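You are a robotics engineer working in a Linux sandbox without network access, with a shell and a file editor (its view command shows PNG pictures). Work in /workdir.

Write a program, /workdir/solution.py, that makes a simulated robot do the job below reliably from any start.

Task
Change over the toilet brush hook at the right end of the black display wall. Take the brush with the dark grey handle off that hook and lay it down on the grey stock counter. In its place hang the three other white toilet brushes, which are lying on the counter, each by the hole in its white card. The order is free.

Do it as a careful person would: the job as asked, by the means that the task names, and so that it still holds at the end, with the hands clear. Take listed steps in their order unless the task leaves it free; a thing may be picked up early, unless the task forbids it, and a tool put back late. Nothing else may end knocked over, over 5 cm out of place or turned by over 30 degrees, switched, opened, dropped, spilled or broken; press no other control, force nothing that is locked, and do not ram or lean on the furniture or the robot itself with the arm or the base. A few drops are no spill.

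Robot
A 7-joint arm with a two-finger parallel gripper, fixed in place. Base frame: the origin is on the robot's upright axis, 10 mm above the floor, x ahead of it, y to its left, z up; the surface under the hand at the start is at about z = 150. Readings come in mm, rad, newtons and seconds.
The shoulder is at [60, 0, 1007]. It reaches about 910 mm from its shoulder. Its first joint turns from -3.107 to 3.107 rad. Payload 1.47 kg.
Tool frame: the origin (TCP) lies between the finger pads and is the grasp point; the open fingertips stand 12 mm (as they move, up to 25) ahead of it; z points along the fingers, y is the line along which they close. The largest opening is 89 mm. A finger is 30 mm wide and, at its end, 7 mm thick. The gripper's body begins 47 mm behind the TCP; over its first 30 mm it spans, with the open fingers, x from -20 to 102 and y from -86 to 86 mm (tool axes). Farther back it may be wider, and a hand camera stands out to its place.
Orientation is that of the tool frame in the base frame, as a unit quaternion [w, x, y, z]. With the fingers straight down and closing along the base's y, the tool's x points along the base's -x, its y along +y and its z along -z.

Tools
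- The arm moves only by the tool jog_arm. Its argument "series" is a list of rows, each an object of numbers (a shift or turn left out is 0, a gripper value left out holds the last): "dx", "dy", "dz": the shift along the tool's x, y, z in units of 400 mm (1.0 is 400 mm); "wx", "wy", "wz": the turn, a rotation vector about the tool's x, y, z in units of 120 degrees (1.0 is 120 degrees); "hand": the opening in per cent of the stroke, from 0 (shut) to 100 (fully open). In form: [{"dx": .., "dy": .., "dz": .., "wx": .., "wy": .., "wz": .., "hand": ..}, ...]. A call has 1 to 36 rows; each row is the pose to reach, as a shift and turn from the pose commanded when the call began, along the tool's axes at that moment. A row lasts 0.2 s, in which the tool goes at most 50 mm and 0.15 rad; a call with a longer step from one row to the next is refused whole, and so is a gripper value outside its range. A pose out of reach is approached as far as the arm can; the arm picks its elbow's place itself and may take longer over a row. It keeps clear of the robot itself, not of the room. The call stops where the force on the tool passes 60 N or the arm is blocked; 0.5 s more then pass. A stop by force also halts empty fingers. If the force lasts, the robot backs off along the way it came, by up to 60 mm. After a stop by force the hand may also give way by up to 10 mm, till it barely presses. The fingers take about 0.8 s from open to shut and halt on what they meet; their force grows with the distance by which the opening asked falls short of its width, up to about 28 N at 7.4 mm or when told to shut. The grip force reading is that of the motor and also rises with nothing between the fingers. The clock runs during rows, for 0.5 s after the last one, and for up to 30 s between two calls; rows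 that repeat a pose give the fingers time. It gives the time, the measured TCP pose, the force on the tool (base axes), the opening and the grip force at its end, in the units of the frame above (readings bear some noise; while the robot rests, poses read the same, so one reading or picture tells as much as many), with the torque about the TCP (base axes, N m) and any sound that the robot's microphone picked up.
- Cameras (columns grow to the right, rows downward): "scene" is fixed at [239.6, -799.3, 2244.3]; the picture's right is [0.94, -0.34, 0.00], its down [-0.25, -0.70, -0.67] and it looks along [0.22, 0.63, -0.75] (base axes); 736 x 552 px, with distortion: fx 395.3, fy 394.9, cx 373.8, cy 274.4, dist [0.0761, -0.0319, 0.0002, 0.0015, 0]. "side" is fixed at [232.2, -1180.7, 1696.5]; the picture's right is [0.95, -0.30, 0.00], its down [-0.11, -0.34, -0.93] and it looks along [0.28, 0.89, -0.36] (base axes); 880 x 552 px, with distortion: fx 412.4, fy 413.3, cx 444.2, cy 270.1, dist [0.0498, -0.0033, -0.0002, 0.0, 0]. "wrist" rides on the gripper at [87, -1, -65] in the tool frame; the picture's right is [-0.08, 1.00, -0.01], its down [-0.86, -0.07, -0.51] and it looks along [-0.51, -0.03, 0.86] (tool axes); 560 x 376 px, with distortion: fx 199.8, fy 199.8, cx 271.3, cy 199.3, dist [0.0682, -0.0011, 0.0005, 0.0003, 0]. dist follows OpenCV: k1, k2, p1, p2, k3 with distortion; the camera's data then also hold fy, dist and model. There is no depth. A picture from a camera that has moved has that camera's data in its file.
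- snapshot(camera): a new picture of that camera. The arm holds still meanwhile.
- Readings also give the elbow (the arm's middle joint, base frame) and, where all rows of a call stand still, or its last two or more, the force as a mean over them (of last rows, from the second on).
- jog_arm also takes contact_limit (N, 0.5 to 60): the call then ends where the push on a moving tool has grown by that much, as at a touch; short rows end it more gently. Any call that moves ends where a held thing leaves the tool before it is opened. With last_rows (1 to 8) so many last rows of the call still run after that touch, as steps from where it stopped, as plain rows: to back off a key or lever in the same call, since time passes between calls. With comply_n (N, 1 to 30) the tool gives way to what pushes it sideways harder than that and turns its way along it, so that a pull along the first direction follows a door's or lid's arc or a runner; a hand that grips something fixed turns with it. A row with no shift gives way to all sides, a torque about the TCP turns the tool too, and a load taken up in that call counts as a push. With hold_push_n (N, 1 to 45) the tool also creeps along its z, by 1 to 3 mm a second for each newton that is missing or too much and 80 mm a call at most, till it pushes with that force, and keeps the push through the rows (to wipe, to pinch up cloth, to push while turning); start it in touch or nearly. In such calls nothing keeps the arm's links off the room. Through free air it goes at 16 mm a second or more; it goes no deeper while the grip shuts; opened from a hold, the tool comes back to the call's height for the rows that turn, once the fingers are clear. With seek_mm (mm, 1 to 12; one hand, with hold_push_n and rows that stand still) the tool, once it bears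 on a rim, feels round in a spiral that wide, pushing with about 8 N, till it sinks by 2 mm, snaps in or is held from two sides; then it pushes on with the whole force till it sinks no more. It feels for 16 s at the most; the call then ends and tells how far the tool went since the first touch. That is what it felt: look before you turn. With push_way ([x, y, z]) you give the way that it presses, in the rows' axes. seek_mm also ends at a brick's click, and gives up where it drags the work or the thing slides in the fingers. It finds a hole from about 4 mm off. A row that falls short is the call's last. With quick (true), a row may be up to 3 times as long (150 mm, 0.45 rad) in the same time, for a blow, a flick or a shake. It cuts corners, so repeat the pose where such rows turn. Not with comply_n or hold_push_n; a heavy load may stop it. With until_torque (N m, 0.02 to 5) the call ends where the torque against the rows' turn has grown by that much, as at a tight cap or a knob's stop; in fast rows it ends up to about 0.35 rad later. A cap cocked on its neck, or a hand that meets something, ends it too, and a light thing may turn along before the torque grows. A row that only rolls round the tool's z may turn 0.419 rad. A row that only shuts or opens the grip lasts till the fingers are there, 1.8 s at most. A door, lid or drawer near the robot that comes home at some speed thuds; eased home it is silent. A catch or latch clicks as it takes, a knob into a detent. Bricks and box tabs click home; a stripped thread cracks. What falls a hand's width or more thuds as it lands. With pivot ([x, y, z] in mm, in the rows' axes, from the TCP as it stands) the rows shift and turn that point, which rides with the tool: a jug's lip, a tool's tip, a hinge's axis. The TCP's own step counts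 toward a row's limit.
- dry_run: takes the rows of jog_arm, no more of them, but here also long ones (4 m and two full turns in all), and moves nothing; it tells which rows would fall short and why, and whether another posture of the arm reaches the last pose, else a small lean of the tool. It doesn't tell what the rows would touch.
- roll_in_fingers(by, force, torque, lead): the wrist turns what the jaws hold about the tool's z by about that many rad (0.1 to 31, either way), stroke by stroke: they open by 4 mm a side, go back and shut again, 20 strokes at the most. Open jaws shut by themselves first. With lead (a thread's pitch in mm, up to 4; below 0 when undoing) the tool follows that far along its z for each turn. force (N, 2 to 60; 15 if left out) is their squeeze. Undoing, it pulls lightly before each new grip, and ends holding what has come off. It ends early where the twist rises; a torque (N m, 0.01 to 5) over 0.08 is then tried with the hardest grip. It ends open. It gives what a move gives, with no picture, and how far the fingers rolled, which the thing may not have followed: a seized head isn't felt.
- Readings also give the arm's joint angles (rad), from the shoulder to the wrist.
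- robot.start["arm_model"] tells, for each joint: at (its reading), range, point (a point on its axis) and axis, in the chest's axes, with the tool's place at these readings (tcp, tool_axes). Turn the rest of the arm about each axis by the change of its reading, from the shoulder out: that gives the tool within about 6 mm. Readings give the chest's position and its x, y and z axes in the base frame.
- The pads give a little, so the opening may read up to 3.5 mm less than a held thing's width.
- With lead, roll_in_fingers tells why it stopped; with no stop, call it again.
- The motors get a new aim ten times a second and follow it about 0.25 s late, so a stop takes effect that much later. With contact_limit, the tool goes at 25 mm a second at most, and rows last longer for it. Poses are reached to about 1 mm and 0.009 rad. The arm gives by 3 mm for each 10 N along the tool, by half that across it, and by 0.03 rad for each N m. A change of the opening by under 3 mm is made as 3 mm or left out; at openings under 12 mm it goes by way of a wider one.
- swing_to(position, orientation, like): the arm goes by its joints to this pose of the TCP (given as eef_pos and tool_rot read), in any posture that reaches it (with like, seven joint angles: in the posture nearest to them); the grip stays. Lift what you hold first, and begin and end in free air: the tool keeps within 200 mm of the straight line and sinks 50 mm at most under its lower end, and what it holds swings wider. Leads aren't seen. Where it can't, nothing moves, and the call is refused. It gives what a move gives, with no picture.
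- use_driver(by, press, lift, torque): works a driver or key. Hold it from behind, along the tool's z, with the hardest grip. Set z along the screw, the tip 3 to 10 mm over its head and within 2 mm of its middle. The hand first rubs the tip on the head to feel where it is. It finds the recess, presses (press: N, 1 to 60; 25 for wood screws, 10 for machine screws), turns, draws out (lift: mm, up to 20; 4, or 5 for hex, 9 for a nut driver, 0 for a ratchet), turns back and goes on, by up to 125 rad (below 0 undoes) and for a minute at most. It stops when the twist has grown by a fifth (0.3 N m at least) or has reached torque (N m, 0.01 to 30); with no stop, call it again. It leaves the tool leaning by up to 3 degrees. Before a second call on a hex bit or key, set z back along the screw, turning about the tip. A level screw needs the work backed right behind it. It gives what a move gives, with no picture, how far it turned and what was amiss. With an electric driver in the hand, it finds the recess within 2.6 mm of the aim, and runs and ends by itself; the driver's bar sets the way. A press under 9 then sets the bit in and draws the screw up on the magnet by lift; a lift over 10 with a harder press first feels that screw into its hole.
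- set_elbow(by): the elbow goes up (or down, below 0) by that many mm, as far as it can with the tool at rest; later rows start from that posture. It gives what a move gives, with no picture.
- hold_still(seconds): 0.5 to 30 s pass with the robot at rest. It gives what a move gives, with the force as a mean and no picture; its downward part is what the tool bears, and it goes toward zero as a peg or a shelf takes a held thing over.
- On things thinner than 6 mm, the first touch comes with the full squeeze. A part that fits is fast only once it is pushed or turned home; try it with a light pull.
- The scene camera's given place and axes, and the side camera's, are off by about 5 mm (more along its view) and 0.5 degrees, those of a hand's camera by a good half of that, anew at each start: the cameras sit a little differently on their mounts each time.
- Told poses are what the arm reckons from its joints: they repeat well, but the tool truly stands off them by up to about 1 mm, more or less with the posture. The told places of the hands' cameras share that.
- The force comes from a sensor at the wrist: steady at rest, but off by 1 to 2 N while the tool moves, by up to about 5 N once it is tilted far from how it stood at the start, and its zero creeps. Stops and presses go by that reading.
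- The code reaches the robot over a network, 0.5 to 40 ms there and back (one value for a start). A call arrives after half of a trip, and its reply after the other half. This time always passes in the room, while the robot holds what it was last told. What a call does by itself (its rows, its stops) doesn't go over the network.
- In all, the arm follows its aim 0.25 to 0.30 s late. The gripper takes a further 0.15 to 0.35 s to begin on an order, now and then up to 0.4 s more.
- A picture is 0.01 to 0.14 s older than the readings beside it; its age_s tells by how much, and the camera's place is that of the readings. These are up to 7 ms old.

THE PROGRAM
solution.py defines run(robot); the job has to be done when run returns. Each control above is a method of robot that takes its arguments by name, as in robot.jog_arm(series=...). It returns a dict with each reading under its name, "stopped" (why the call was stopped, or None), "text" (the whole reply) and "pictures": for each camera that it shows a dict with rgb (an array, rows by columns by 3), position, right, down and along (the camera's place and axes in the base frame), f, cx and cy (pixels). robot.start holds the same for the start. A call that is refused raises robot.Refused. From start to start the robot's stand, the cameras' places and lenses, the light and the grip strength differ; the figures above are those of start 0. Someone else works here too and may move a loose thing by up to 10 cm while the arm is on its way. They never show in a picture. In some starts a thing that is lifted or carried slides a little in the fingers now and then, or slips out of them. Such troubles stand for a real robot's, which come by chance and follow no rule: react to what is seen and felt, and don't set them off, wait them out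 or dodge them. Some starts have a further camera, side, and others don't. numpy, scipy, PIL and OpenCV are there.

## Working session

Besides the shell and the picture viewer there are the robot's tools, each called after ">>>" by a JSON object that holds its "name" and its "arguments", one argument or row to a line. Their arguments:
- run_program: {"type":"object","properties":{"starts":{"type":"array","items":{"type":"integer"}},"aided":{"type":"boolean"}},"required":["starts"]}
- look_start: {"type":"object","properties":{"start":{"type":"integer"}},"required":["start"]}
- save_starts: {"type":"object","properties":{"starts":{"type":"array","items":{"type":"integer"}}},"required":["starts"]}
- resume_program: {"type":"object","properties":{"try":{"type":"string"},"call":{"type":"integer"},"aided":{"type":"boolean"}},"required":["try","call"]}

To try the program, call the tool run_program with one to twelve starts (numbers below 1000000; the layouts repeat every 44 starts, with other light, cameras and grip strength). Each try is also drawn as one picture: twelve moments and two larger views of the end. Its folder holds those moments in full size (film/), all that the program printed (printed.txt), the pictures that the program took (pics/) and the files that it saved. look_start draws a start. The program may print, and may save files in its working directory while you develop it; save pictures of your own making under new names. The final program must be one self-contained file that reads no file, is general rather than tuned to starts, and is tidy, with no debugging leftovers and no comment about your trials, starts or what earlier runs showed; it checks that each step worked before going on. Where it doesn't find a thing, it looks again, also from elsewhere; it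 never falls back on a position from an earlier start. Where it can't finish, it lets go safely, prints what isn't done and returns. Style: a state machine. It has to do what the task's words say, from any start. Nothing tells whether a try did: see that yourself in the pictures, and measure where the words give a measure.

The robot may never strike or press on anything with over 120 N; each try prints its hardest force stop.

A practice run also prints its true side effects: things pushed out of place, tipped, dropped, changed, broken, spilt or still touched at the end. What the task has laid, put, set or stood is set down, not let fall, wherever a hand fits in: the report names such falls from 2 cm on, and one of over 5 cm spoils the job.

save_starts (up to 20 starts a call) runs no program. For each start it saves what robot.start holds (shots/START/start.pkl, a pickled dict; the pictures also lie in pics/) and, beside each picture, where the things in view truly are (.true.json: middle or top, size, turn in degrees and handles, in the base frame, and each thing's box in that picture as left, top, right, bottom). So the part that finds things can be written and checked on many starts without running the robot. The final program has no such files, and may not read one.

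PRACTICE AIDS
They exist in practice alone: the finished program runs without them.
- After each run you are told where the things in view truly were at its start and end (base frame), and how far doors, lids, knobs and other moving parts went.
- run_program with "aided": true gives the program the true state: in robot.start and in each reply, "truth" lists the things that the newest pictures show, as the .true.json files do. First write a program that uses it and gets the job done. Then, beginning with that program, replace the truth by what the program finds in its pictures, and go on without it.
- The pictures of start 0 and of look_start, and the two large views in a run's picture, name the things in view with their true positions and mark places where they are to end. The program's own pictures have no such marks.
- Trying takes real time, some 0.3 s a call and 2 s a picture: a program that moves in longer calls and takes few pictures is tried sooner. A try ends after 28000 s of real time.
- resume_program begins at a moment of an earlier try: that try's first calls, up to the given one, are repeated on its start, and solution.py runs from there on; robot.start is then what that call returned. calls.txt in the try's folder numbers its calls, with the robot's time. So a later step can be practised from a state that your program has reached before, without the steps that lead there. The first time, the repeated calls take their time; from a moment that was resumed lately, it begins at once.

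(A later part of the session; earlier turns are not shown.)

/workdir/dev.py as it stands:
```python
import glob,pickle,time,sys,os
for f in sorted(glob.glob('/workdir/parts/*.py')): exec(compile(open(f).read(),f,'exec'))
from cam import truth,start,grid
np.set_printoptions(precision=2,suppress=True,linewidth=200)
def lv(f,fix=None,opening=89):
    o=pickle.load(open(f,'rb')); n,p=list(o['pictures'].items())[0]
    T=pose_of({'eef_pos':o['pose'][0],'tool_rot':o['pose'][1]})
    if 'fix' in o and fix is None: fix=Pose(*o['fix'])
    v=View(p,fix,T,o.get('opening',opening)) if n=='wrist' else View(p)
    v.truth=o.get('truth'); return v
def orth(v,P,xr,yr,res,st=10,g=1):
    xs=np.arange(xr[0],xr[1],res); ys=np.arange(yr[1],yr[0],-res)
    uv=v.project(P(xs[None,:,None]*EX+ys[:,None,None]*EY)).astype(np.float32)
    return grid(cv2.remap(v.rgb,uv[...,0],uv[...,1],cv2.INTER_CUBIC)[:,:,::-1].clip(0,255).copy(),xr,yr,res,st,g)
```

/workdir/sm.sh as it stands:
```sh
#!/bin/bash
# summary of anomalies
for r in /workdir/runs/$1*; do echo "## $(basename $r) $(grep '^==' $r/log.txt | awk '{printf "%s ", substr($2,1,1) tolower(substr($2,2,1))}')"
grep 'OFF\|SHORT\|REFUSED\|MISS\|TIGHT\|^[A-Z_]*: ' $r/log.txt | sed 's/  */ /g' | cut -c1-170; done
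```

>>> {"name": "run_program", "arguments": {
  "starts": [214,239,256,225,261,263,266,271,274,277,283,287]
}}

```text
start 214: the program ran to its end; ended at 917 s after 632 calls; force stops 0; side effects: none; picture: runs/044_start214/film.png
truly, at the start (base frame, mm): rim brush middle [398.0, 259.0, 1449.0], turned -85.0 degrees; orange-handled curved toilet brush middle [457.0, -446.0, 916.0], turned 95.0 degrees; brush hook top [505.0, 285.0, 1653.0], turned -85.0 degrees; orange-handled curved toilet brush middle [508.0, -270.0, 915.0], turned 95.0 degrees; brown-handled curved toilet brush middle [389.0, -360.0, 914.0], turned -85.0 degrees
truly, at the end (base frame, mm): rim brush middle [471.0, -582.0, 918.0], turned -75.0 degrees; orange-handled curved toilet brush middle [493.0, 281.0, 1433.0], turned -86.0 degrees; brush hook top [505.0, 285.0, 1653.0], turned -85.0 degrees; orange-handled curved toilet brush middle [436.0, 138.0, 165.0], turned -87.0 degrees; brown-handled curved toilet brush middle [450.0, 283.0, 1434.0], turned 95.0 degrees; rubber stamp middle [434.0, -748.0, 942.0], turned -38.0 degrees; top stock counter drawer middle [432.0, -466.0, 772.0], slid to 0.0 (shut 0.0, open 475.0); delivery card middle [324.0, -805.0, 904.0], turned -81.0 degrees
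truly, parts that move: light switch rocker turns from -7 (shut) to 7 (open) degrees: 7 at the start, 7 to 7 on the way, 7 at the end; top stock counter drawer slides from 0 (shut) to 475 (open) mm: 0 at the start, 0 to 0 on the way, 0 at the end; brush ticket holder turns from 0 (shut) to 80 (open) degrees: 11.3 at the start, 11.3 to 11.3 on the way, 11.3 at the end; squeegee ticket holder turns from 0 (shut) to 120 (open) degrees: 0 at the start, 0 to 0 on the way, 0 at the end; second squeegee ticket holder turns from 0 (shut) to 120 (open) degrees: 0 at the start, 0 to 0 on the way, 0 at the end; second stock counter drawer slides from 0 (shut) to 475 (open) mm: 0 at the start, 0 to 0 on the way, 0 at the end; mop ticket holder turns from 0 (shut) to 120 (open) degrees: 0 at the start, 0 to 0 on the way, 0 at the end
HANG: the card cannot be brought before the hook
HANG: the card cannot be brought before the hook
PICK: no new brush is seen on the counter
PICK: no new brush is seen on the counter
PICK: no new brush is seen on the counter
PICK: no new brush is seen on the counter
PICK: no new brush is seen on the counter
PICK: no new brush is seen on the counter
Not done: only 2 of the 3 new brushes hang on the hook

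start 239: the program ran to its end; ended at 551 s after 405 calls; force stops 0; side effects: none; picture: runs/044_start239/film.png
truly, at the start (base frame, mm): rim brush middle [560.0, -134.0, 1459.0], turned -130.0 degrees; orange-handled curved toilet brush middle [101.0, -673.0, 926.0], turned 50.0 degrees; brush hook top [653.0, -193.0, 1662.0], turned -130.0 degrees; orange-handled curved toilet brush middle [261.0, -586.0, 925.0], turned 50.0 degrees; brown-handled curved toilet brush middle [114.0, -564.0, 924.0], turned -130.0 degrees
truly, at the end (base frame, mm): rim brush middle [1.0, -842.0, 928.0], turned -155.0 degrees; orange-handled curved toilet brush middle [571.0, -127.0, 1444.0], turned -130.0 degrees; brush hook top [653.0, -193.0, 1662.0], turned -130.0 degrees; orange-handled curved toilet brush middle [645.0, -183.0, 1444.0], turned 50.0 degrees; brown-handled curved toilet brush middle [612.0, -154.0, 1443.0], turned 50.0 degrees; light switch rocker middle [338.0, -908.0, 1246.0], turned to 7.0 degrees (shut -7.0, open 7.0)
truly, parts that move: top stock counter drawer slides from 0 (shut) to 475 (open) mm: 0 at the start, 0 to 0 on the way, 0 at the end; light switch rocker turns from -7 (shut) to 7 (open) degrees: 7 at the start, 7 to 7 on the way, 7 at the end; brush ticket holder turns from 0 (shut) to 80 (open) degrees: 0 at the start, 0 to 0 on the way, 0 at the end; squeegee ticket holder turns from 0 (shut) to 120 (open) degrees: 0 at the start, 0 to 0 on the way, 0 at the end; second squeegee ticket holder turns from 0 (shut) to 120 (open) degrees: 0 at the start, 0 to 0 on the way, 0 at the end; second stock counter drawer slides from 0 (shut) to 475 (open) mm: 0 at the start, 0 to 0 on the way, 0 at the end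; mop ticket holder turns from 0 (shut) to 120 (open) degrees: 0 at the start, 0 to 0 on the way, 0 at the end
Done: the hook is changed over.

start 256: the program ran to its end; ended at 549 s after 403 calls; force stops 0; side effects: none; picture: runs/044_start256/film.png
truly, at the start (base frame, mm): rim brush middle [575.0, -140.0, 1458.0], turned -131.0 degrees; stock counter worktop top [-132.0, -1000.0, 912.0], turned -131.0 degrees; orange-handled curved toilet brush middle [108.0, -670.0, 925.0], turned 49.0 degrees; brush hook top [668.0, -199.0, 1661.0], turned -131.0 degrees; orange-handled curved toilet brush middle [270.0, -586.0, 923.0], turned 49.0 degrees; brown-handled curved toilet brush middle [123.0, -562.0, 923.0], turned -131.0 degrees
truly, at the end (base frame, mm): rim brush middle [77.0, -829.0, 927.0], turned -121.0 degrees; stock counter worktop top [-132.0, -1000.0, 912.0], turned -131.0 degrees; orange-handled curved toilet brush middle [584.0, -129.0, 1442.0], turned -131.0 degrees; brush hook top [668.0, -199.0, 1661.0], turned -131.0 degrees; orange-handled curved toilet brush middle [662.0, -190.0, 1442.0], turned 50.0 degrees; brown-handled curved toilet brush middle [626.0, -159.0, 1442.0], turned 50.0 degrees; light switch rocker middle [342.0, -909.0, 1245.0], turned to 7.0 degrees (shut -7.0, open 7.0)
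truly, parts that move: light switch rocker turns from -7 (shut) to 7 (open) degrees: 7 at the start, 7 to 7 on the way, 7 at the end; top stock counter drawer slides from 0 (shut) to 475 (open) mm: 0 at the start, 0 to 0 on the way, 0 at the end; brush ticket holder turns from 0 (shut) to 80 (open) degrees: 9.2 at the start, 9.2 to 9.2 on the way, 9.2 at the end; squeegee ticket holder turns from 0 (shut) to 120 (open) degrees: 0 at the start, 0 to 0 on the way, 0 at the end; second stock counter drawer slides from 0 (shut) to 475 (open) mm: 0 at the start, 0 to 0 on the way, 0 at the end; mop ticket holder turns from 0 (shut) to 120 (open) degrees: 0 at the start, 0 to 0 on the way, 0 at the end
Done: the hook is changed over.

start 225: the program ran to its end; ended at 563 s after 406 calls; force stops 0; side effects: none; picture: runs/044_start225/film.png
truly, at the start (base frame, mm): rim brush middle [558.0, -243.0, 1447.0], turned -139.0 degrees; stock counter worktop top [-266.0, -993.0, 901.0], turned -139.0 degrees; orange-handled curved toilet brush middle [-12.0, -682.0, 913.0], turned 41.0 degrees; brush hook top [641.0, -316.0, 1650.0], turned -139.0 degrees; orange-handled curved toilet brush middle [191.0, -641.0, 912.0], turned 41.0 degrees; brown-handled curved toilet brush middle [67.0, -637.0, 912.0], turned -139.0 degrees
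truly, at the end (base frame, mm): rim brush middle [-86.0, -833.0, 915.0], turned -151.0 degrees; stock counter worktop top [-266.0, -993.0, 901.0], turned -139.0 degrees; orange-handled curved toilet brush middle [568.0, -235.0, 1431.0], turned -139.0 degrees; brush hook top [641.0, -316.0, 1650.0], turned -139.0 degrees; orange-handled curved toilet brush middle [636.0, -305.0, 1431.0], turned 41.0 degrees; brown-handled curved toilet brush middle [606.0, -270.0, 1431.0], turned 40.0 degrees; light switch rocker middle [216.0, -971.0, 1233.0], turned to 7.0 degrees (shut -7.0, open 7.0)
truly, parts that move: light switch rocker turns from -7 (shut) to 7 (open) degrees: 7 at the start, 7 to 7 on the way, 7 at the end; top stock counter drawer slides from 0 (shut) to 475 (open) mm: 0 at the start, 0 to 0 on the way, 0 at the end; brush ticket holder turns from 0 (shut) to 80 (open) degrees: 8.4 at the start, 8.4 to 8.4 on the way, 8.4 at the end; squeegee ticket holder turns from 0 (shut) to 120 (open) degrees: 0 at the start, 0 to 0 on the way, 0 at the end; second squeegee ticket holder turns from 0 (shut) to 120 (open) degrees: 0 at the start, 0 to 0 on the way, 0 at the end; second stock counter drawer slides from 0 (shut) to 475 (open) mm: 0 at the start, 0 to 0 on the way, 0 at the end
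Done: the hook is changed over.

start 261: the program ran to its end; ended at 562 s after 396 calls; force stops 0; side effects: none; picture: runs/044_start261/film.png
truly, at the start (base frame, mm): rim brush middle [529.0, 300.0, 1447.0], turned -87.0 degrees; stock counter worktop top [620.0, -809.0, 901.0], turned -87.0 degrees; orange-handled curved toilet brush middle [563.0, -406.0, 914.0], turned 93.0 degrees; brush hook top [637.0, 323.0, 1650.0], turned -87.0 degrees; orange-handled curved toilet brush middle [620.0, -232.0, 912.0], turned 93.0 degrees; brown-handled curved toilet brush middle [498.0, -317.0, 912.0], turned -87.0 degrees
truly, at the end (base frame, mm): rim brush middle [604.0, -540.0, 916.0], turned -77.0 degrees; stock counter worktop top [620.0, -809.0, 901.0], turned -87.0 degrees; orange-handled curved toilet brush middle [528.0, 314.0, 1431.0], turned -87.0 degrees; brush hook top [637.0, 323.0, 1650.0], turned -87.0 degrees; orange-handled curved toilet brush middle [626.0, 324.0, 1431.0], turned 93.0 degrees; brown-handled curved toilet brush middle [578.0, 322.0, 1431.0], turned 93.0 degrees; light switch rocker middle [897.0, -414.0, 1234.0], turned to 7.0 degrees (shut -7.0, open 7.0)
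truly, parts that move: light switch rocker turns from -7 (shut) to 7 (open) degrees: 7 at the start, 7 to 7 on the way, 7 at the end; top stock counter drawer slides from 0 (shut) to 475 (open) mm: 0 at the start, 0 to 0 on the way, 0 at the end; brush ticket holder turns from 0 (shut) to 80 (open) degrees: 0 at the start, 0 to 0 on the way, 0 at the end; squeegee ticket holder turns from 0 (shut) to 120 (open) degrees: 0 at the start, 0 to 0 on the way, 0 at the end; second squeegee ticket holder turns from 0 (shut) to 120 (open) degrees: 0 at the start, 0 to 0 on the way, 0 at the end; second stock counter drawer slides from 0 (shut) to 475 (open) mm: 0 at the start, 0 to 0 on the way, 0 at the end
Done: the hook is changed over.

start 263: the program ran to its end; ended at 551 s after 401 calls; force stops 0; side effects: none; picture: runs/044_start263/film.png
truly, at the start (base frame, mm): rim brush middle [507.0, 252.0, 1452.0], turned -89.0 degrees; stock counter worktop top [551.0, -861.0, 905.0], turned -89.0 degrees; orange-handled curved toilet brush middle [511.0, -455.0, 918.0], turned 91.0 degrees; brush hook top [616.0, 270.0, 1655.0], turned -89.0 degrees; orange-handled curved toilet brush middle [576.0, -284.0, 917.0], turned 90.0 degrees; brown-handled curved toilet brush middle [450.0, -364.0, 916.0], turned -89.0 degrees
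truly, at the end (base frame, mm): rim brush middle [568.0, -587.0, 920.0], turned -85.0 degrees; stock counter worktop top [551.0, -861.0, 905.0], turned -89.0 degrees; orange-handled curved toilet brush middle [509.0, 266.0, 1436.0], turned -90.0 degrees; brush hook top [616.0, 270.0, 1655.0], turned -89.0 degrees; orange-handled curved toilet brush middle [606.0, 272.0, 1436.0], turned 91.0 degrees; brown-handled curved toilet brush middle [560.0, 272.0, 1436.0], turned 91.0 degrees; light switch rocker middle [844.0, -477.0, 1238.0], turned to 7.0 degrees (shut -7.0, open 7.0)
truly, parts that move: light switch rocker turns from -7 (shut) to 7 (open) degrees: 7 at the start, 7 to 7 on the way, 7 at the end; top stock counter drawer slides from 0 (shut) to 475 (open) mm: 0 at the start, 0 to 0 on the way, 0 at the end; brush ticket holder turns from 0 (shut) to 80 (open) degrees: 0 at the start, 0 to 0 on the way, 0 at the end; squeegee ticket holder turns from 0 (shut) to 120 (open) degrees: 0 at the start, 0 to 0 on the way, 0 at the end; second squeegee ticket holder turns from 0 (shut) to 120 (open) degrees: 0 at the start, 0 to 0 on the way, 0 at the end; mop ticket holder turns from 0 (shut) to 120 (open) degrees: 0 at the start, 0 to 0 on the way, 0 at the end; second stock counter drawer slides from 0 (shut) to 475 (open) mm: 0 at the start, 0 to 0 on the way, 0 at the end
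Done: the hook is changed over.

start 266: the program ran to its end; ended at 593 s after 419 calls; force stops 0; side effects: none; picture: runs/044_start266/film.png
truly, at the start (base frame, mm): rim brush middle [498.0, 330.0, 1464.0], turned -88.0 degrees; orange-handled curved toilet brush middle [523.0, -376.0, 930.0], turned 92.0 degrees; brush hook top [606.0, 351.0, 1667.0], turned -88.0 degrees; orange-handled curved toilet brush middle [582.0, -203.0, 929.0], turned 92.0 degrees; brown-handled curved toilet brush middle [459.0, -287.0, 928.0], turned -88.0 degrees
truly, at the end (base frame, mm): rim brush middle [552.0, -521.0, 932.0], turned -79.0 degrees; orange-handled curved toilet brush middle [503.0, 345.0, 1448.0], turned -88.0 degrees; brush hook top [606.0, 351.0, 1667.0], turned -88.0 degrees; orange-handled curved toilet brush middle [597.0, 354.0, 1448.0], turned 97.0 degrees; brown-handled curved toilet brush middle [553.0, 352.0, 1448.0], turned 93.0 degrees; light switch rocker middle [856.0, -389.0, 1250.0], turned to 7.0 degrees (shut -7.0, open 7.0)
truly, parts that move: top stock counter drawer slides from 0 (shut) to 475 (open) mm: 0 at the start, 0 to 0 on the way, 0 at the end; light switch rocker turns from -7 (shut) to 7 (open) degrees: 7 at the start, 7 to 7 on the way, 7 at the end; brush ticket holder turns from 0 (shut) to 80 (open) degrees: 15.6 at the start, 15.6 to 15.6 on the way, 15.6 at the end; squeegee ticket holder turns from 0 (shut) to 120 (open) degrees: 0 at the start, 0 to 0 on the way, 0 at the end; second squeegee ticket holder turns from 0 (shut) to 120 (open) degrees: 0 at the start, 0 to 0 on the way, 0 at the end; second stock counter drawer slides from 0 (shut) to 475 (open) mm: 0 at the start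, 0 to 0 on the way, 0 at the end
Done: the hook is changed over.

start 271: the program ran to its end; ended at 539 s after 391 calls; force stops 0; side effects: none; picture: runs/044_start271/film.png
truly, at the start (base frame, mm): rim brush middle [541.0, 218.0, 1459.0], turned -96.0 degrees; stock counter worktop top [450.0, -892.0, 913.0], turned -96.0 degrees; orange-handled curved toilet brush middle [460.0, -484.0, 926.0], turned 84.0 degrees; brush hook top [651.0, 222.0, 1662.0], turned -96.0 degrees; orange-handled curved toilet brush middle [544.0, -322.0, 925.0], turned 84.0 degrees; brown-handled curved toilet brush middle [410.0, -387.0, 924.0], turned -96.0 degrees
truly, at the end (base frame, mm): rim brush middle [464.0, -671.0, 928.0], turned -98.0 degrees; stock counter worktop top [450.0, -892.0, 913.0], turned -96.0 degrees; orange-handled curved toilet brush middle [546.0, 231.0, 1444.0], turned -96.0 degrees; brush hook top [651.0, 222.0, 1662.0], turned -96.0 degrees; orange-handled curved toilet brush middle [641.0, 226.0, 1444.0], turned 84.0 degrees; brown-handled curved toilet brush middle [596.0, 231.0, 1443.0], turned 84.0 degrees; light switch rocker middle [788.0, -547.0, 1246.0], turned to 7.0 degrees (shut -7.0, open 7.0)
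truly, parts that move: top stock counter drawer slides from 0 (shut) to 475 (open) mm: 0 at the start, 0 to 0 on the way, 0 at the end; light switch rocker turns from -7 (shut) to 7 (open) degrees: 7 at the start, 7 to 7 on the way, 7 at the end; brush ticket holder turns from 0 (shut) to 80 (open) degrees: 0 at the start, 0 to 0 on the way, 0 at the end; squeegee ticket holder turns from 0 (shut) to 120 (open) degrees: 0 at the start, 0 to 0 on the way, 0 at the end; second squeegee ticket holder turns from 0 (shut) to 120 (open) degrees: 0 at the start, 0 to 0 on the way, 0 at the end; mop ticket holder turns from 0 (shut) to 120 (open) degrees: 0 at the start, 0 to 0 on the way, 0 at the end; second stock counter drawer slides from 0 (shut) to 475 (open) mm: 0 at the start, 0 to 0 on the way, 0 at the end
Done: the hook is changed over.

start 274: the program ran to its end; ended at 599 s after 433 calls; force stops 0; side effects: none; picture: runs/044_start274/film.png
truly, at the start (base frame, mm): rim brush middle [465.0, 148.0, 1464.0], turned -97.0 degrees; orange-handled curved toilet brush middle [376.0, -553.0, 931.0], turned 83.0 degrees; brush hook top [575.0, 151.0, 1667.0], turned -97.0 degrees; orange-handled curved toilet brush middle [463.0, -392.0, 929.0], turned 83.0 degrees; brown-handled curved toilet brush middle [327.0, -455.0, 929.0], turned -97.0 degrees
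truly, at the end (base frame, mm): rim brush middle [429.0, -692.0, 933.0], turned -87.0 degrees; orange-handled curved toilet brush middle [469.0, 162.0, 1448.0], turned -97.0 degrees; brush hook top [575.0, 151.0, 1667.0], turned -97.0 degrees; orange-handled curved toilet brush middle [568.0, 155.0, 1448.0], turned 83.0 degrees; brown-handled curved toilet brush middle [519.0, 160.0, 1448.0], turned 83.0 degrees; light switch rocker middle [703.0, -619.0, 1251.0], turned to 7.0 degrees (shut -7.0, open 7.0)
truly, parts that move: top stock counter drawer slides from 0 (shut) to 475 (open) mm: 0 at the start, 0 to 0 on the way, 0 at the end; light switch rocker turns from -7 (shut) to 7 (open) degrees: 7 at the start, 7 to 7 on the way, 7 at the end; brush ticket holder turns from 0 (shut) to 80 (open) degrees: 0 at the start, 0 to 0 on the way, 0 at the end; squeegee ticket holder turns from 0 (shut) to 120 (open) degrees: 0 at the start, 0 to 0 on the way, 0 at the end; second squeegee ticket holder turns from 0 (shut) to 120 (open) degrees: 0 at the start, 0 to 0 on the way, 0 at the end; mop ticket holder turns from 0 (shut) to 120 (open) degrees: 0 at the start, 0 to 0 on the way, 0 at the end; second stock counter drawer slides from 0 (shut) to 475 (open) mm: 0 at the start, 0 to 0 on the way, 0 at the end
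Done: the hook is changed over.

start 277: the program ran to its end; ended at 565 s after 424 calls; force stops 0; side effects: none; picture: runs/044_start277/film.png
truly, at the start (base frame, mm): rim brush middle [522.0, -136.0, 1462.0], turned -137.0 degrees; orange-handled curved toilet brush middle [-1.0, -612.0, 929.0], turned 43.0 degrees; brush hook top [608.0, -204.0, 1665.0], turned -137.0 degrees; orange-handled curved toilet brush middle [170.0, -545.0, 928.0], turned 42.0 degrees; brown-handled curved toilet brush middle [26.0, -505.0, 927.0], turned -137.0 degrees
truly, at the end (base frame, mm): rim brush middle [-55.0, -747.0, 931.0], turned -133.0 degrees; orange-handled curved toilet brush middle [566.0, -164.0, 1446.0], turned -138.0 degrees; brush hook top [608.0, -204.0, 1665.0], turned -137.0 degrees; orange-handled curved toilet brush middle [603.0, -195.0, 1447.0], turned 43.0 degrees; brown-handled curved toilet brush middle [537.0, -124.0, 1447.0], turned 43.0 degrees; light switch rocker middle [206.0, -874.0, 1249.0], turned to 7.0 degrees (shut -7.0, open 7.0)
truly, parts that move: top stock counter drawer slides from 0 (shut) to 475 (open) mm: 0 at the start, 0 to 0 on the way, 0 at the end; light switch rocker turns from -7 (shut) to 7 (open) degrees: 7 at the start, 7 to 7 on the way, 7 at the end; brush ticket holder turns from 0 (shut) to 80 (open) degrees: 12.5 at the start, 12.5 to 12.5 on the way, 12.5 at the end; squeegee ticket holder turns from 0 (shut) to 120 (open) degrees: 0 at the start, 0 to 0 on the way, 0 at the end; second squeegee ticket holder turns from 0 (shut) to 120 (open) degrees: 0 at the start, 0 to 0 on the way, 0 at the end; second stock counter drawer slides from 0 (shut) to 475 (open) mm: 0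 at the start, 0 to 0 on the way, 0 at the end; mop ticket holder turns from 0 (shut) to 120 (open) degrees: 0 at the start, 0 to 0 on the way, 0 at the end; third stock counter drawer slides from 0 (shut) to 475 (open) mm: 0 at the start, 0 to 0 on the way, 0 at the end
Done: the hook is changed over.

start 283: the program ran to its end; ended at 638 s after 470 calls; force stops 0; side effects: none; picture: runs/044_start283/film.png
truly, at the start (base frame, mm): rim brush middle [559.0, -135.0, 1459.0], turned -130.0 degrees; orange-handled curved toilet brush middle [101.0, -673.0, 926.0], turned 50.0 degrees; brush hook top [653.0, -193.0, 1662.0], turned -130.0 degrees; orange-handled curved toilet brush middle [261.0, -586.0, 925.0], turned 50.0 degrees; brown-handled curved toilet brush middle [114.0, -564.0, 924.0], turned -130.0 degrees
truly, at the end (base frame, mm): rim brush middle [22.0, -826.0, 928.0], turned -116.0 degrees; orange-handled curved toilet brush middle [569.0, -126.0, 1444.0], turned -130.0 degrees; brush hook top [653.0, -193.0, 1662.0], turned -130.0 degrees; orange-handled curved toilet brush middle [650.0, -186.0, 1444.0], turned 49.0 degrees; brown-handled curved toilet brush middle [614.0, -156.0, 1443.0], turned 50.0 degrees; light switch rocker middle [338.0, -908.0, 1246.0], turned to 7.0 degrees (shut -7.0, open 7.0)
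truly, parts that move: top stock counter drawer slides from 0 (shut) to 475 (open) mm: 0 at the start, 0 to 0 on the way, 0 at the end; light switch rocker turns from -7 (shut) to 7 (open) degrees: 7 at the start, 7 to 7 on the way, 7 at the end; brush ticket holder turns from 0 (shut) to 80 (open) degrees: 0 at the start, 0 to 0 on the way, 0 at the end; squeegee ticket holder turns from 0 (shut) to 120 (open) degrees: 0 at the start, 0 to 0 on the way, 0 at the end; second squeegee ticket holder turns from 0 (shut) to 120 (open) degrees: 0 at the start, 0 to 0 on the way, 0 at the end; second stock counter drawer slides from 0 (shut) to 475 (open) mm: 0 at the start, 0 to 0 on the way, 0 at the end
PICK: the fingers do not get round the shaft
PICK: the fingers do not get round the shaft
PICK: the brush has moved
Done: the hook is changed over.

start 287: the program ran to its end; ended at 537 s after 395 calls; force stops 0; side effects: none; picture: runs/044_start287/film.png
truly, at the start (base frame, mm): rim brush middle [504.0, 246.0, 1448.0], turned -88.0 degrees; orange-handled curved toilet brush middle [523.0, -460.0, 915.0], turned 92.0 degrees; brush hook top [612.0, 267.0, 1651.0], turned -88.0 degrees; orange-handled curved toilet brush middle [584.0, -288.0, 914.0], turned 92.0 degrees; brown-handled curved toilet brush middle [460.0, -370.0, 913.0], turned -88.0 degrees
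truly, at the end (base frame, mm): rim brush middle [606.0, -567.0, 917.0], turned -83.0 degrees; orange-handled curved toilet brush middle [504.0, 260.0, 1433.0], turned -88.0 degrees; brush hook top [612.0, 267.0, 1651.0], turned -88.0 degrees; orange-handled curved toilet brush middle [603.0, 269.0, 1433.0], turned 92.0 degrees; brown-handled curved toilet brush middle [556.0, 268.0, 1432.0], turned 92.0 degrees; light switch rocker middle [856.0, -475.0, 1235.0], turned to 7.0 degrees (shut -7.0, open 7.0)
truly, parts that move: light switch rocker turns from -7 (shut) to 7 (open) degrees: 7 at the start, 7 to 7 on the way, 7 at the end; top stock counter drawer slides from 0 (shut) to 475 (open) mm: 0 at the start, 0 to 0 on the way, 0 at the end; brush ticket holder turns from 0 (shut) to 80 (open) degrees: 0 at the start, 0 to 0 on the way, 0 at the end; squeegee ticket holder turns from 0 (shut) to 120 (open) degrees: 0 at the start, 0 to 0 on the way, 0 at the end; second squeegee ticket holder turns from 0 (shut) to 120 (open) degrees: 0 at the start, 0 to 0 on the way, 0 at the end; second stock counter drawer slides from 0 (shut) to 475 (open) mm: 0 at the start, 0 to 0 on the way, 0 at the end
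Done: the hook is changed over.
```

```bash
cd /workdir && ./sm.sh 044; cat lg.sh; grep -n "" runs/044_start214/log.txt | sed 's/  */ /g' | cut -c1-200 | sed -n 1,260p
```

```text
## 044_start214 Su Fi Un La Me Pi Ha Me Pi La Pi Ha Pi La Pi Ha La Me Pi Ha Pi Pi Pi Pi Pi Pi 
REFUSED [ 0.89 -0.98 0.07 2.43 -1.75 1.48 1.48] [ 1.05 -1. 0.3 2.6 -1.95 1.55 1.63]
 TIGHT jog 3 [ 0.77 -0.45 0.66 2.19 -1.77 1.93 1.46] None
 MISS None
 TIGHT jog 0 [ 0.82 -0.44 0.65 2.1 -1.68 1.91 1.47] None
 TIGHT jog 4 [ 0.83 -0.47 0.61 2.09 -1.69 1.83 1.46] None
 MISS None
 TIGHT jog 3 [ 0.75 -0.37 0.7 2. -1.68 1.98 1.38] None
 MISS None
 MISS None
 SHORT [ 2.04 -5.65 0.54] [ 0.03 0. -0.04] [ 1.09 -1.02 0.25 2.36 -1.58 1.34 1.34]
HANG: the card cannot be brought before the hook
HANG: the card cannot be brought before the hook
PICK: no new brush is seen on the counter
PICK: no new brush is seen on the counter
PICK: no new brush is seen on the counter
PICK: no new brush is seen on the counter
PICK: no new brush is seen on the counter
PICK: no new brush is seen on the counter
## 044_start225 Su Fi Un La Me Pi Ha Pi La Pi Ha Pi La Pi Ha Ch Ch 
 OFF [-0.86 -0.02 -0.08 1.46 -1.11 1.35 1.38] [ 0.38 0. -0.37 -0. -0.01 0.01 0. ]
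 OFF [-1.14 -0.03 -0.04 1.51 -0.74 1.37 1.21] [ 0.55 -0.01 -0.53 0. -0.02 0.01 0.01]
 OFF [-0.8 0.02 -0.75 1.09 -0.85 1.15 0.25] [-0.34 -0.01 0.35 0. -0.02 0. 0.01]
 OFF [-0.64 0.01 -0.87 0.99 -1.1 1.16 0.53] [-0.47 -0.01 0.47 0. -0.01 0. -0. ]
## 044_start239 Su Fi Un La Me Pi Ha Pi La Pi Ha Pi La Pi Ha Ch Ch 
 OFF [-1.17 -0. -0.4 1.71 0.36 1.09 -0.52] [-0.39 0. 0.39 0. 0. -0. -0. ]
 OFF [-1.02 0.03 -0.51 1.57 0.14 1.17 -0.17] [-0.5 -0.01 0.51 0.01 -0.02 -0.01 0.01]
## 044_start256 Su Fi Un La Me Pi Ha Pi La Pi Ha Pi La Pi Ha Ch Ch 
## 044_start261 Su Fi Un La Me Pi Ha Pi La Pi Ha Pi La Pi Ha Ch Ch 
REFUSED [-0.52 0.12 0.33 2.07 2.1 1.57 -1.7 ] [-1.67 -0.64 0.3 2.21 2.2 2.22 -1.3 ]
## 044_start263 Su Fi Un La Me Pi Ha Pi La Pi Ha Pi La Pi Ha Ch Ch 
## 044_start266 Su Fi Un La Me Pi Ha Pi La Pi Ha Pi La Pi Ha Ch Ch Ch 
## 044_start271 Su Fi Un La Me Pi Ha Pi La Pi Ha Pi La Pi Ha Ch Ch 
## 044_start274 Su Fi Un La Me Pi Ha Pi La Pi Ha Pi La Pi Ha Ch Ch 
 OFF [-0.89 0.03 0. 1.51 -0.3 1.21 0.68] [-0.33 0. 0.34 -0. -0.01 0.01 0.01]
 OFF [-0.77 0.03 -0.46 1.4 -0.46 1.2 -0.12] [-0.29 -0. 0.3 -0. -0.01 0.01 0.01]
## 044_start277 Su Fi Un La Me Pi Ha Pi La Pi Ha Pi La Pi Ha Ch Ch 
 OFF [ 0.54 -0.77 0. 2.43 -2.06 1.78 1.53] [-0.63 -0.07 0.33 -0.03 0.23 -0.4 0.13]
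 TIGHT 3 [-0.09 -0.85 0.33 2.4 -1.83 1.39 1.66]
 TIGHT jog 4 [ 0.58 -0.61 -0.34 2.42 -2.64 1.47 2.07] None
 OFF [-1.52 0.03 -0.26 1.58 0.36 1.29 -0.59] [-0.31 -0. 0.32 0. -0.02 -0. 0.01]
 OFF [-1.36 0.03 -0.35 1.46 0.15 1.4 -0.23] [-0.41 -0. 0.43 -0. -0.02 0. 0.01]
## 044_start283 Su Fi Un La Me Pi Pi Pi Ha Pi Pi La Pi Ha Pi La Pi Ha Ch Ch 
PICK: the fingers do not get round the shaft
PICK: the fingers do not get round the shaft
PICK: the brush has moved
 TIGHT jog 4 [ 0.36 -0.42 -0.24 2.31 -2.69 1.46 2.28] None
## 044_start287 Su Fi Un La Me Pi Ha Pi La Pi Ha Pi La Pi Ha Ch Ch 
#!/bin/bash
# usage: lg.sh run [from] [to]
f=/workdir/runs/$1/log.txt; [ -f $f ] || f=/workdir/runs/$1/printed.txt
grep -v '^  go _glide True\|^  handle\|^VIA 1\|^  tried\|stop changed.*)$' $f | awk '/^  pic/{printf "[%s]",$2;next}{print}' | sed 's/  */ /g;s/\[ /[/g' | cut -c1-190 | sed -n "${2:-1},${3:-400}p"
1:== SURVEY 0.0
2: pic 1
3: pic 2
4: pic 3
5: pic 4
6: pic 5
7:calib [2.06 2.7 1.48] [ 0.03 0.08 -0.19] h 903.89 n [65, 91, 71, 52, 124, 133, 92, 93, 85, 82] res 0.07 arm 0.7
8: handle [0.2 0.24]
9: lying False [ 389.6 -457.7 916.7] [ 1.4 0.1 -174.9] [0.99, 0.99, 0.98] 0.31
10: handle [0.98 0.98]
11: lying True [ 320.7 -361. 914.1] [ -0.9 0.7 -174.8] [0.99, 0.99, 0.98] 0.31
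12: handle [0.97 0.98]
13: lying True [ 576.8 -269.5 913.8] [-1.2 0.5 4.9] [0.99, 0.99, 0.97] 0.21
14: handle [0.95 0.94 0.97]
15: handle []
16: handle []
17: handle [0.66 0.66]
18: tried [0.98, 0.98, 0.97, 0.19, 0.21, 0.61, 0.17]
19:counter [ 456. -377.4 903.9] [0. 0. 5.1]
20:== FIND_OLD 29.6
21: stop changed [-140. 260. 580.] (array([0., 0., 0.]), 10, 0)
22:VIA 1 lack 0 off 0.67 [77. 38.]
23: pic 6
24: stop changed [-270. 170. 610.] (array([0., 0., 0.]), 0, -10)
25:VIA 1 lack 2 off 0.77 [42. 47.]
26: pic 7
27: stop changed [-200. 280. 710.] (array([0., 0., 0.]), 0, -10)
28: pic 8
29:hanging [('[ 394. 282.2 1513.3] [-0.9 1.3 5.1]', np.float64(0.94))]
30: stop changed [-160. -76. 25.] (array([20., 0., 0.]), -10, 20)
31:VIA 1 lack 0 off 0.8 [56. 33.]
32: pic 9
33: stop changed [-145. -128. -22.] (array([0., 0., 0.]), 0, 10)
34: pic 10
35: stop changed [-175. -92. -95.] (array([0., 0., 0.]), 0, 10)
36: pic 11
37: stop changed [-170. -140. -30.] (array([50., 0., 0.]), 0, 0)
38:VIA 1 lack 0 off 0.26 [56. 41.]
39: pic 12
40:VIA 1 lack 0 off 0.42 [41. 44.]
41: pic 13
42:old [ 393. 277.4 1513.1] [0.8 0.4 5.1] 0.89 eye [ 394.2 275.6 1649.3] [0. 0. 5.1] hook [ 369.9 272.7 1650. ] [-0. -0.1 5.1] 0.98
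43:== UNHOOK 89.3
44:VIA 1 lack 2 off 0.12 [42. 15.]
45: pic 14
46: grip 18.9 [-0.3, -1.5, 1.1] 27.4
47: depth 24.189096010479773 [ 392.8 276.7 1516.2] [0.8 0.4 5.1]
48: pic 15
49: held [0.96] hole [240.9 1.1 142.5] d [ 0. 0.1 -0.8] [ 0. -0.6 -0. ] 18.9
50:== LAY_DOWN 116.0
51: pic 16
52: stop changed [-20. -70. 380.] (array([0., 0., 0.]), -10, 0)
53: pic 17
54: pic 18
55: pic 19
56: held [0.76] hole [229.5 1.8 161. ] d [ 0. -0.1 -1.7] [-0. 4. -0.1] 18.9
57: place [ 403.2 -579.4 920.9] [ 0. 0. 15.1]
58:VIA 1 lack 0 off 0.09 [60. 53.]
59: pic 20
60: held [0.94] hole [231.8 2.3 157.3] d [ 0. 0.2 -3.1] [ 0. -1.6 -0.2] 18.9
61: laid at -0.0 True [0.0, -0.9, -1.8]
62: pic 21
63: old lies [ 532.7 -545.9 913.9] [-0. 0.2 14.4] 0.9113475177304964
64:== MEASURE_HOOK 147.3
65: stop changed [-160. -76. 25.] (array([0., 0., 0.]), -10, 20)
66:VIA 1 lack 2 off 0.59 [78. 29.]
67: pic 22
68: stop changed [-145. -128. -22.] (array([0., 0., 0.]), 0, 10)
69: pic 23
70: stop changed [-175. -92. -95.] (array([0., 0., 0.]), 0, 10)
71: pic 24
72:hook [ 369. 272.3 1650. ] [0. 0. 5.1] 0.98
73: without 0 [ 370.2 272.7 1650.1] [-0. 0.1 5.1]
74: without 1 [ 368.5 272.2 1650. ] [ 0. -0. 5.1]
75: without 2 [ 368.7 272.1 1650. ] [0. 0. 5.1]
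76:== PICK 168.2
77:VIA 1 lack 1 off 0.25 [55. 78.]
78: pic 25
79: pic 26
80: pic 27
81: handle [0.19 0.24]
82: lying False [ 389.6 -457.5 916.6] [ 1.4 0.2 -174.9] [0.99, 0.99, 0.98] 0.31
83: handle [0.97 0.98]
84: lying True [ 320.7 -360.9 914.1] [ -0.9 0.7 -174.8] [0.99, 0.99, 0.98] 0.31
85: handle [0.97 0.97]
86: lying True [ 576.9 -269.4 913.6] [-1.3 0.5 4.9] [0.99, 0.99, 0.97] 0.22
87: handle [0.94 0.92]
88: handle [0.98]
89: tried [0.98, 0.98, 0.97, 0.21, 0.0]
90: take True [ 576.9 -269.4 913.6] [-1.3 0.5 4.9] 0/48/12 True
91: pic 28
92: again [ 576.9 -269.3 913.5] [-1.3 0.5 5. ] 0.98
93: pic 29
94: again [ 576.9 -269.7 913.8] [-1.3 0.5 4.8] 0.89
95: grip 18.9 [-0.2, -0.4, 0.5] 27.3
96: rocked [-0.2, -1.3, -2.4] True [-0.41 -0.11 -0.38 2.48 1.52 0.62 -2.16] [89.]
97: pic 30
98: held [0.95, 0.89, 0.95] hole [176.5 1.2 198.1] d [ 0.8 -0.8 -1.5] [ 3.6 0.9 -0.1] 18.9
99:== HANG 206.5
100: attitude [ 0. 13. 0.]
101:VIA 1 lack 1 off 1.42 [ 8. 27.]
102:REFUSED [ 0.89 -0.98 0.07 2.43 -1.75 1.48 1.48] [ 1.05 -1. 0.3 2.6 -1.95 1.55 1.63]
103:VIA 2 lack 0 off 0.16 [78. 27.] [ 0.89 -0.98 0.07 2.43 -1.75 1.48 1.48] [ 1.05 -1. 0.3 2.6 -1.95 1.55 1.63]
104: pic 31
105: held [0.71, 0.67, 0.64] hole [212.3 4.9 170.2] d [5.7 1.2 8.6] [38.5 -8.1 2.8] 19.2
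106: TIGHT jog 3 [ 0.77 -0.45 0.66 2.19 -1.77 1.93 1.46] None
107: pic 32
108: held [0.73, 0.86] hole [216.8 -0.8 162. ] d [-1.8 0.3 2.4] [-0.3 -0.1 2.3] 19.2
109: hole at [-44.3 1.6 14. ] [-0.9, -1.6, -1.5]
110: pic 33
111: held [0.96, 0.73] hole [226.8 1.2 145.4] d [-1.2 -3.6 -4.2] [-4.4 -4.6 3.1] 19.2
112: MISS None
113: TIGHT jog 0 [ 0.82 -0.44 0.65 2.1 -1.68 1.91 1.47] None
114: pic 34
115: held [0.95, 0.86] hole [213.3 0.7 140.1] d [-14.2 -0.6 -1.5] [-3.1 0.3 -0.2] 19.2
116: TIGHT jog 4 [ 0.83 -0.47 0.61 2.09 -1.69 1.83 1.46] None
117: hole at [-44.1 -0.2 13.8] [-0.9, -1.6, -1.5]
118: pic 35
119: held [0.93, 0.88] hole [219. 1.3 139.1] d [ 4.3 -0.8 -1.4] [-30.9 -1.3 -0.1] 19.2
120: hole at [-7.8 -0.4 3.7] [-1.0, -1.7, -1.3]
121: pic 36
122: held [0.89, 0.5] hole [216.8 7.9 130.5] d [-1.9 0.5 -0.5] [ 8.3 -2.9 0.1] 19.6
123: MISS None
124: TIGHT jog 3 [ 0.75 -0.37 0.7 2. -1.68 1.98 1.38] None
125: pic 37
126: held [0.95, 0.93] hole [210.9 -0.4 141.3] d [ 0.5 -1.3 -0.9] [-37.9 3.1 0.4] 19.2
127: hole at [-45.3 2. 10. ] [-0.6, -1.5, -1.6]
128: pic 38
129: held [0.94, 0.94] hole [210.6 0.1 141.4] d [-0.2 0.2 -0.2] [ 0.3 -0. -0.2] 19.2
130: hole at [-7.7 -1. 1.6] [-0.1, -1.4, -0.2]
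131: pic 39
132: held [0.92, 0.89] hole [220.6 1.9 123.8] d [-0.5 -0.1 -1.5] [-0.7 -4.8 -0.2] 19.2
133: MISS None
134: pic 40
135: held [0.92, 0.89] hole [220.4 1.6 124.1] d [ 0. 0.1 -0.7] [ 0.4 -0.1 0.1] 19.2
136: hole at [-43.3 -1.1 17.7] [-0.2, -1.7, -1.7]
137: pic 41
138: held [0.92, 0.89] hole [221. 1.8 123.4] d [ 0.2 0.1 -0.2] [ 0.3 -0.3 -0.1] 19.2
139: hole at [-7.9 1.8 6.2] [-0.2, -1.5, -1.7]
140: pic 42
141: held [0.92, 0.88] hole [227.1 1.1 111.3] d [ 0.3 0.1 -0.9] [ 0.6 -3.4 0.4] 19.2
142: MISS None
143: SHORT [ 2.04 -5.65 0.54] [ 0.03 0. -0.04] [ 1.09 -1.02 0.25 2.36 -1.58 1.34 1.34]
144:HANG: the card cannot be brought before the hook
145:== MEASURE_HOOK 308.3
146: stop changed [-160. -76. 25.] (array([20., 0., 0.]), -10, 20)
147:VIA 1 lack 0 off 0.48 [16. 34.]
148: pic 43
149: stop changed [-145. -128. -22.] (array([0., 0., 0.]), 0, 10)
150: pic 44
151: stop changed [-175. -92. -95.] (array([0., 0., 0.]), 0, 10)
152: pic 45
153:hook [ 370.5 272.8 1649.8] [-0. -0.1 5.1] 0.98
154: without 0 [ 371.4 273.4 1650.1] [-0. -0. 5.]
155: without 1 [ 370.6 272.9 1649.7] [-0. -0.1 5. ]
156: without 2 [ 369.6 272. 1649.9] [-0. -0. 5.1]
157:== PICK 320.4
158:VIA 1 lack 1 off 0.2 [56. 78.]
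159: pic 46
160: pic 47
161: pic 48
162: handle [0.19 0.25]
163: lying False [ 389.7 -457.4 917.1] [ 1.3 0.2 -174.9] [0.99, 0.99, 0.98] 0.31
164: handle [0.98 0.98]
165: lying True [ 321.1 -360.9 914.5] [ -1. 0.6 -174.9] [0.99, 0.99, 0.98] 0.31
166: handle [0.87]
167: handle [0.98]
168: tried [0.98, 0.98, 0.24, 0.0]
169: take False [ 389.7 -457.4 917.1] [ 1.3 0.2 -174.9] 0/0/6 False
170: pic 49
171: again [ 389.5 -456.1 916.9] [ 1.3 0.2 -175. ] 0.98
172: pic 50
173: again [ 389.6 -456.2 916.8] [ 1.3 0.3 -175. ] 0.98
174: grip 18.9 [-0.1, 0.1, 0.5] 27.5
175: rocked [-0.1, 0.1, 0.5] True [-0.75 0.57 -0.04 1.35 0.01 1.2 2.27] [93.]
176: pic 51
177: held [0.95] hole [264.2 0.5 17.8] d [ 0. -0.1 -0.3] [-0. -0.2 -0.1] 18.9
178:== LAY_DOWN 356.2
179: pic 52
180: held [0.95] hole [264.2 0.5 17.4] d [ 0. 0. -0.1] [ 0. -0.1 -0. ] 18.9
181: place [ 383.4 -475.7 915.4] [ 0. 0. 10.1]
182: pic 53
183: held [0.81] hole [264.2 0.6 19.4] d [ 0. -0.5 -3. ] [ 0. -0.2 0.1] 18.9
184: laid at 11.3 True [0.2, -0.4, -2.1]
185:== PICK 376.4
186: pic 54
187: pic 55
188: pic 56
189: handle [0.98 0.98]
190: lying True [ 320.8 -360.8 914. ] [ -0.8 0.5 -174.8] [0.99, 0.99, 0.98] 0.31
191: handle [0.16 0.19]
192: lying False [ 496.7 -455. 915.9] [ 1. 0.1 10.3] [0.99, 0.99, 0.98] 0.29
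193: handle [0.96 0.94]
194: handle [0.65 0.71]
195: handle [0.95]
196: tried [0.98, 0.98, 0.22, 0.35, 0.12]
197: take False [ 496.7 -455. 915.9] [ 1. 0.1 10.3] 0/44/-2 True
198: pic 57
199: again [ 496.7 -455. 915.8] [ 1. 0.1 10.3] 0.98
200: pic 58
201: again [ 496.7 -454.9 916. ] [ 1. 0.1 10.2] 0.9
202: grip 18.5 [0.4, -0.3, 0.3] 27.4
203: rocked [0.2, -1.3, -2.5] True [-1.35 0.33 0.07 1.9 1. 1.09 -2.03] [93.]
204: pic 59
205: held [0.96, 0.89, 0.95] hole [198.2 0.3 198.3] d [ 1.7 -0.7 -1.2] [-4.4 0. 0.1] 18.5
206:== HANG 410.0
207: attitude [ 0. 13. 0.]
208:VIA 1 lack 0 off 1.06 [61. 24.]
209: pic 60
210: held [0.96, 0.88, 0.95] hole [200.5 -1. 197.1] d [ 0.9 -0.1 3.2] [2.6 0.2 0.2] 18.5
211: pic 61
212: held [0.94, 0.88, 0.95] hole [200.2 -0. 197.8] d [ 0.3 0. -0.1] [-0. 0.1 -0.2] 18.5
213: hole at [-45.5 0.3 14.5] [-0.2, -1.3, -1.6]
214: pic 62
215: held [0.94, 0.88, 0.95] hole [200.7 0.1 197.1] d [-0.1 0. 0.1] [-0.1 -0.2 -0. ] 18.5
216: hole at [-8.2 1.2 3.3] [0.0, -1.5, -1.6]
217: pic 63
218: held [0.96, 0.88, 0.95] hole [200.5 0.1 196.9] d [-0.4 -0.1 -0.2] [-0.1 -0.2 -0. ] 18.5
219: upright None [-0.2, -1.2, -1.4] [ 404. 275.7 1650.6] [-0.1 -0.2 4.7]
220: borne [0.0, -1.3, 1.2] [33. -0.3 -2.6]
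221: slid None [-0.2, -1.2, -1.4] [ 500. 284.1 1650.4] [-0.1 -0. 4.8]
222: borne [-0.2, -1.2, 2.8] [129.1 -0.3 -3.1]
223: pic 64
224: hangs [122.5 -0.4 -4.5] [0.98, 0.96, 0.95] [ 487.3 284.9 1500.4] [0.8 0.8 4.7]
225:== PICK 467.7
226:VIA 1 lack 2 off 0.83 [ 6. 78.]
227: pic 65
228: pic 66
229: pic 67
230: handle [0.98 0.98]
231: lying True [ 320.8 -360.9 914.7] [ -1.1 0.7 -174.9] [0.99, 0.99, 0.98] 0.31
232: tried [0.98]
233: take True [ 320.8 -360.9 914.7] [ -1.1 0.7 -174.9] 0/0/6 False
234: pic 68
235: again [ 320.7 -360. 914.6] [ -1.1 0.7 -174.9] 0.98
236: pic 69
237: again [ 320.7 -359.9 914.8] [ -1.1 0.6 -174.9] 0.98
238: grip 18.9 [0.3, -0.2, 0.7] 28.3
239: rocked [0.3, -0.2, 0.7] True [-0.72 0.18 -0.04 1.92 0.04 1.04 2.28] [93.]
240: pic 70
241: held [0.95] hole [264.1 0.8 9.1] d [ 0. -0.3 0. ] [ 0. -0.7 -0.1] 18.9
242:== LAY_DOWN 501.1
243: pic 71
244: held [0.95] hole [264.1 0.8 9.2] d [0. 0. 0.] [-0. 0. -0.] 18.9
245: place [ 409.2 -410.2 915.4] [0. 0. 5.1]
246: pic 72
247: held [0.84] hole [264.2 1.5 11.7] d [ 0. -0.6 0.8] [-0. 0.8 -0. ] 18.9
248: laid at 2.6 True [0.2, 0.0, -1.5]
249:== PICK 522.0
250: pic 73
251: pic 74
252: pic 75
253: handle [0.97 0.98]
254: lying True [ 518.9 -400.5 914.5] [-1.5 0.6 5.3] [0.99, 0.99, 0.98] 0.3
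255: tried [0.98]
256: take True [ 518.9 -400.5 914.5] [-1.5 0.6 5.3] 0/48/12 True
257: pic 76
258: again [ 519. -400.7 914.3] [-1.5 0.6 5.3] 0.98
259: pic 77
260: again [ 518.9 -400.4 914.5] [-1.5 0.6 5.2] 0.91
```

```bash
cd /workdir && grep -n "" runs/044_start214/log.txt | sed 's/  */ /g' | cut -c1-200 | sed -n 260,380p | grep -v 'handle\|stop changed\|VIA'; cat t36.py; python3 t36.py m1 044_start214:30 044_start214:31 044_start214:32 044_start214:33 044_start214:36 044_start214:38 044_start214:39 044_start214:42 044_start214:43
```

```text
260: again [ 518.9 -400.4 914.5] [-1.5 0.6 5.2] 0.91
261: grip 18.9 [0.2, 0.2, 0.2] 28.2
262: rocked [0.0, -1.1, -2.6] True [-1.09 0.13 -0.06 2.2 1.28 0.93 -2.15] [93.]
263: pic 78
264: held [0.95, 0.89, 0.95] hole [177. 0.7 198.8] d [ 1.6 -0.5 -1.4] [ 4.1 0.9 -0. ] 18.9
265:== HANG 555.3
266: attitude [ 0. 13. 0.]
268: pic 79
269: held [0.93, 0.78, 0.24] hole [196.2 1.2 138.3] d [-24.9 -0.8 -6.3] [ 38.4 -12.9 6. ] 19.2
270: held [0.95] hole [223.6 -0. 144. ] d [0. 0. 0.9] [ -0. -15.9 1.3] 19.2
271: pic 80
272: held [0.79] hole [227.7 1. 137.3] d [ 0. -0.1 0.3] [-0. -1.7 -0.1] 19.2
273:HANG: the card cannot be brought before the hook
274:== LAY_DOWN 587.5
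276: pic 81
278: pic 82
279: pic 83
280: pic 84
281: held [0.88] hole [264.9 0.4 23.5] d [ 7.5 -1.4 -8.9] [ -0.1 -29.5 2.4] 19.2
282: place [ 409.2 -410.2 915.4] [0. 0. 5.1]
283: pic 85
284: held [0.87] hole [266.9 0.4 14.9] d [1.9 0.9 3.2] [ 0. -1.2 -0.1] 19.2
285: laid at 5.3 True [0.1, -0.1, -2.4]
286:== MEASURE_HOOK 619.0
289: pic 86
291: pic 87
293: pic 88
294:hook [ 370.4 273. 1649.8] [0. 0. 5.1] 0.98
295: without 0 [ 371. 273.2 1649.9] [ 0. -0. 5.1]
296: without 1 [ 370.2 273. 1649.8] [0. 0.1 5.1]
297: without 2 [ 370.1 272.7 1649.9] [0. 0. 5.1]
298:== PICK 636.2
300: pic 89
301: pic 90
302: pic 91
304: lying True [ 489.9 -403.3 913.1] [-1.7 0.5 5.5] [0.99, 0.99, 0.98] 0.3
306: tried [0.98, 0.22]
307: take True [ 489.9 -403.3 913.1] [-1.7 0.5 5.5] 0/48/12 True
308: pic 92
309: again [ 489.8 -403.1 913.1] [-1.7 0.5 5.4] 0.98
310: pic 93
311: again [ 489.9 -403.3 913.4] [-1.7 0.5 5.3] 0.88
312: grip 18.9 [0.2, -0.1, 0.3] 27.5
313: rocked [0.1, -0.9, -2.4] True [-1.13 0.11 -0.09 2.23 1.25 0.98 -2.2 ] [93.]
314: pic 94
315: held [0.95, 0.89, 0.95] hole [175. 1.1 199.3] d [ 0.7 -0.8 -1.5] [ 4.1 1.3 -0.1] 18.9
316:== HANG 671.1
317: attitude [ 0. 13. 0.]
319: pic 95
320: held [0.95, 0.33, 0.94] hole [204.1 -0.7 169.8] d [0. 0.2 2.4] [-3.8 -8.7 0.7] 18.9
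321: pic 96
322: held [0.76, 0.93] hole [205.5 -0.5 167.2] d [-0.5 0.1 -1.4] [ 0.1 -1. -0.1] 18.9
323: hole at [-45.9 -1.3 14.3] [-0.2, -1.3, -1.6]
324: pic 97
325: held [0.61, 0.94] hole [205.8 -0.7 166.7] d [-0.1 -0.3 -0.5] [ 0.1 -0.2 0.1] 18.9
326: hole at [-7.5 -0.1 3.5] [0.0, -1.4, -1.5]
327: pic 98
328: held [0.78, 0.94] hole [205.2 -0.4 168.2] d [ 0.4 0.2 -0.1] [-0.2 0.2 -0.1] 18.9
329: upright None [-0.2, -1.1, -1.4] [ 404. 276.7 1650.1] [-0.1 -0.1 5.4]
330: borne [-0.3, -0.9, 2.3] [32.6 0.8 -3.5]
331: slid None [-0.5, -1.1, -1.2] [ 452.2 281.2 1648.3] [-0.1 -0.1 5.4]
332: borne [-0.4, -1.2, 1.1] [81.8 1. -3.6]
333: pic 99
334: hangs [76. 0.5 -2.8] [0.72, 0.98, 0.95] [ 446.3 277.8 1501.8] [-1. 1.2 5.3]
335:== PICK 729.4
337: pic 100
338: pic 101
339: pic 102
340: tried []
342: pic 103
343: pic 104
345: pic 105
351: tried [0.3, 0.27, 0.37, 0.14, 0.25]
352:PICK: no new brush is seen on the counter
353:== PICK 761.2
354: pic 106
355: pic 107
356: pic 108
360: tried [0.35, 0.59, 0.27]
361: pic 109
362: pic 110
364: pic 111
373: tried [0.5, 0.52, 0.23, 0.32, 0.13, 0.26, 0.47, 0.22]
374:PICK: no new brush is seen on the counter
375:== PICK 791.3
376: pic 112
377: pic 113
378: pic 114
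379: tried []
exec(open('dev.py').read())
# montage of saved wrist pictures: run n n n ...
ims=[]
for a in sys.argv[2:]:
    r,n=a.split(':'); v=lv(f'runs/{r}/w{int(n):03d}.pkl'); im=v.rgb[:,:,::-1].clip(0,255).astype(np.uint8).copy()
    cv2.putText(im,a,(5,370),0,.5,(0,0,255),1); ims.append(im)
while len(ims)%3: ims.append(ims[0]*0)
cv2.imwrite('v/'+sys.argv[1]+'.png',np.vstack([np.hstack(ims[i:i+3]) for i in range(0,len(ims),3)]))
```

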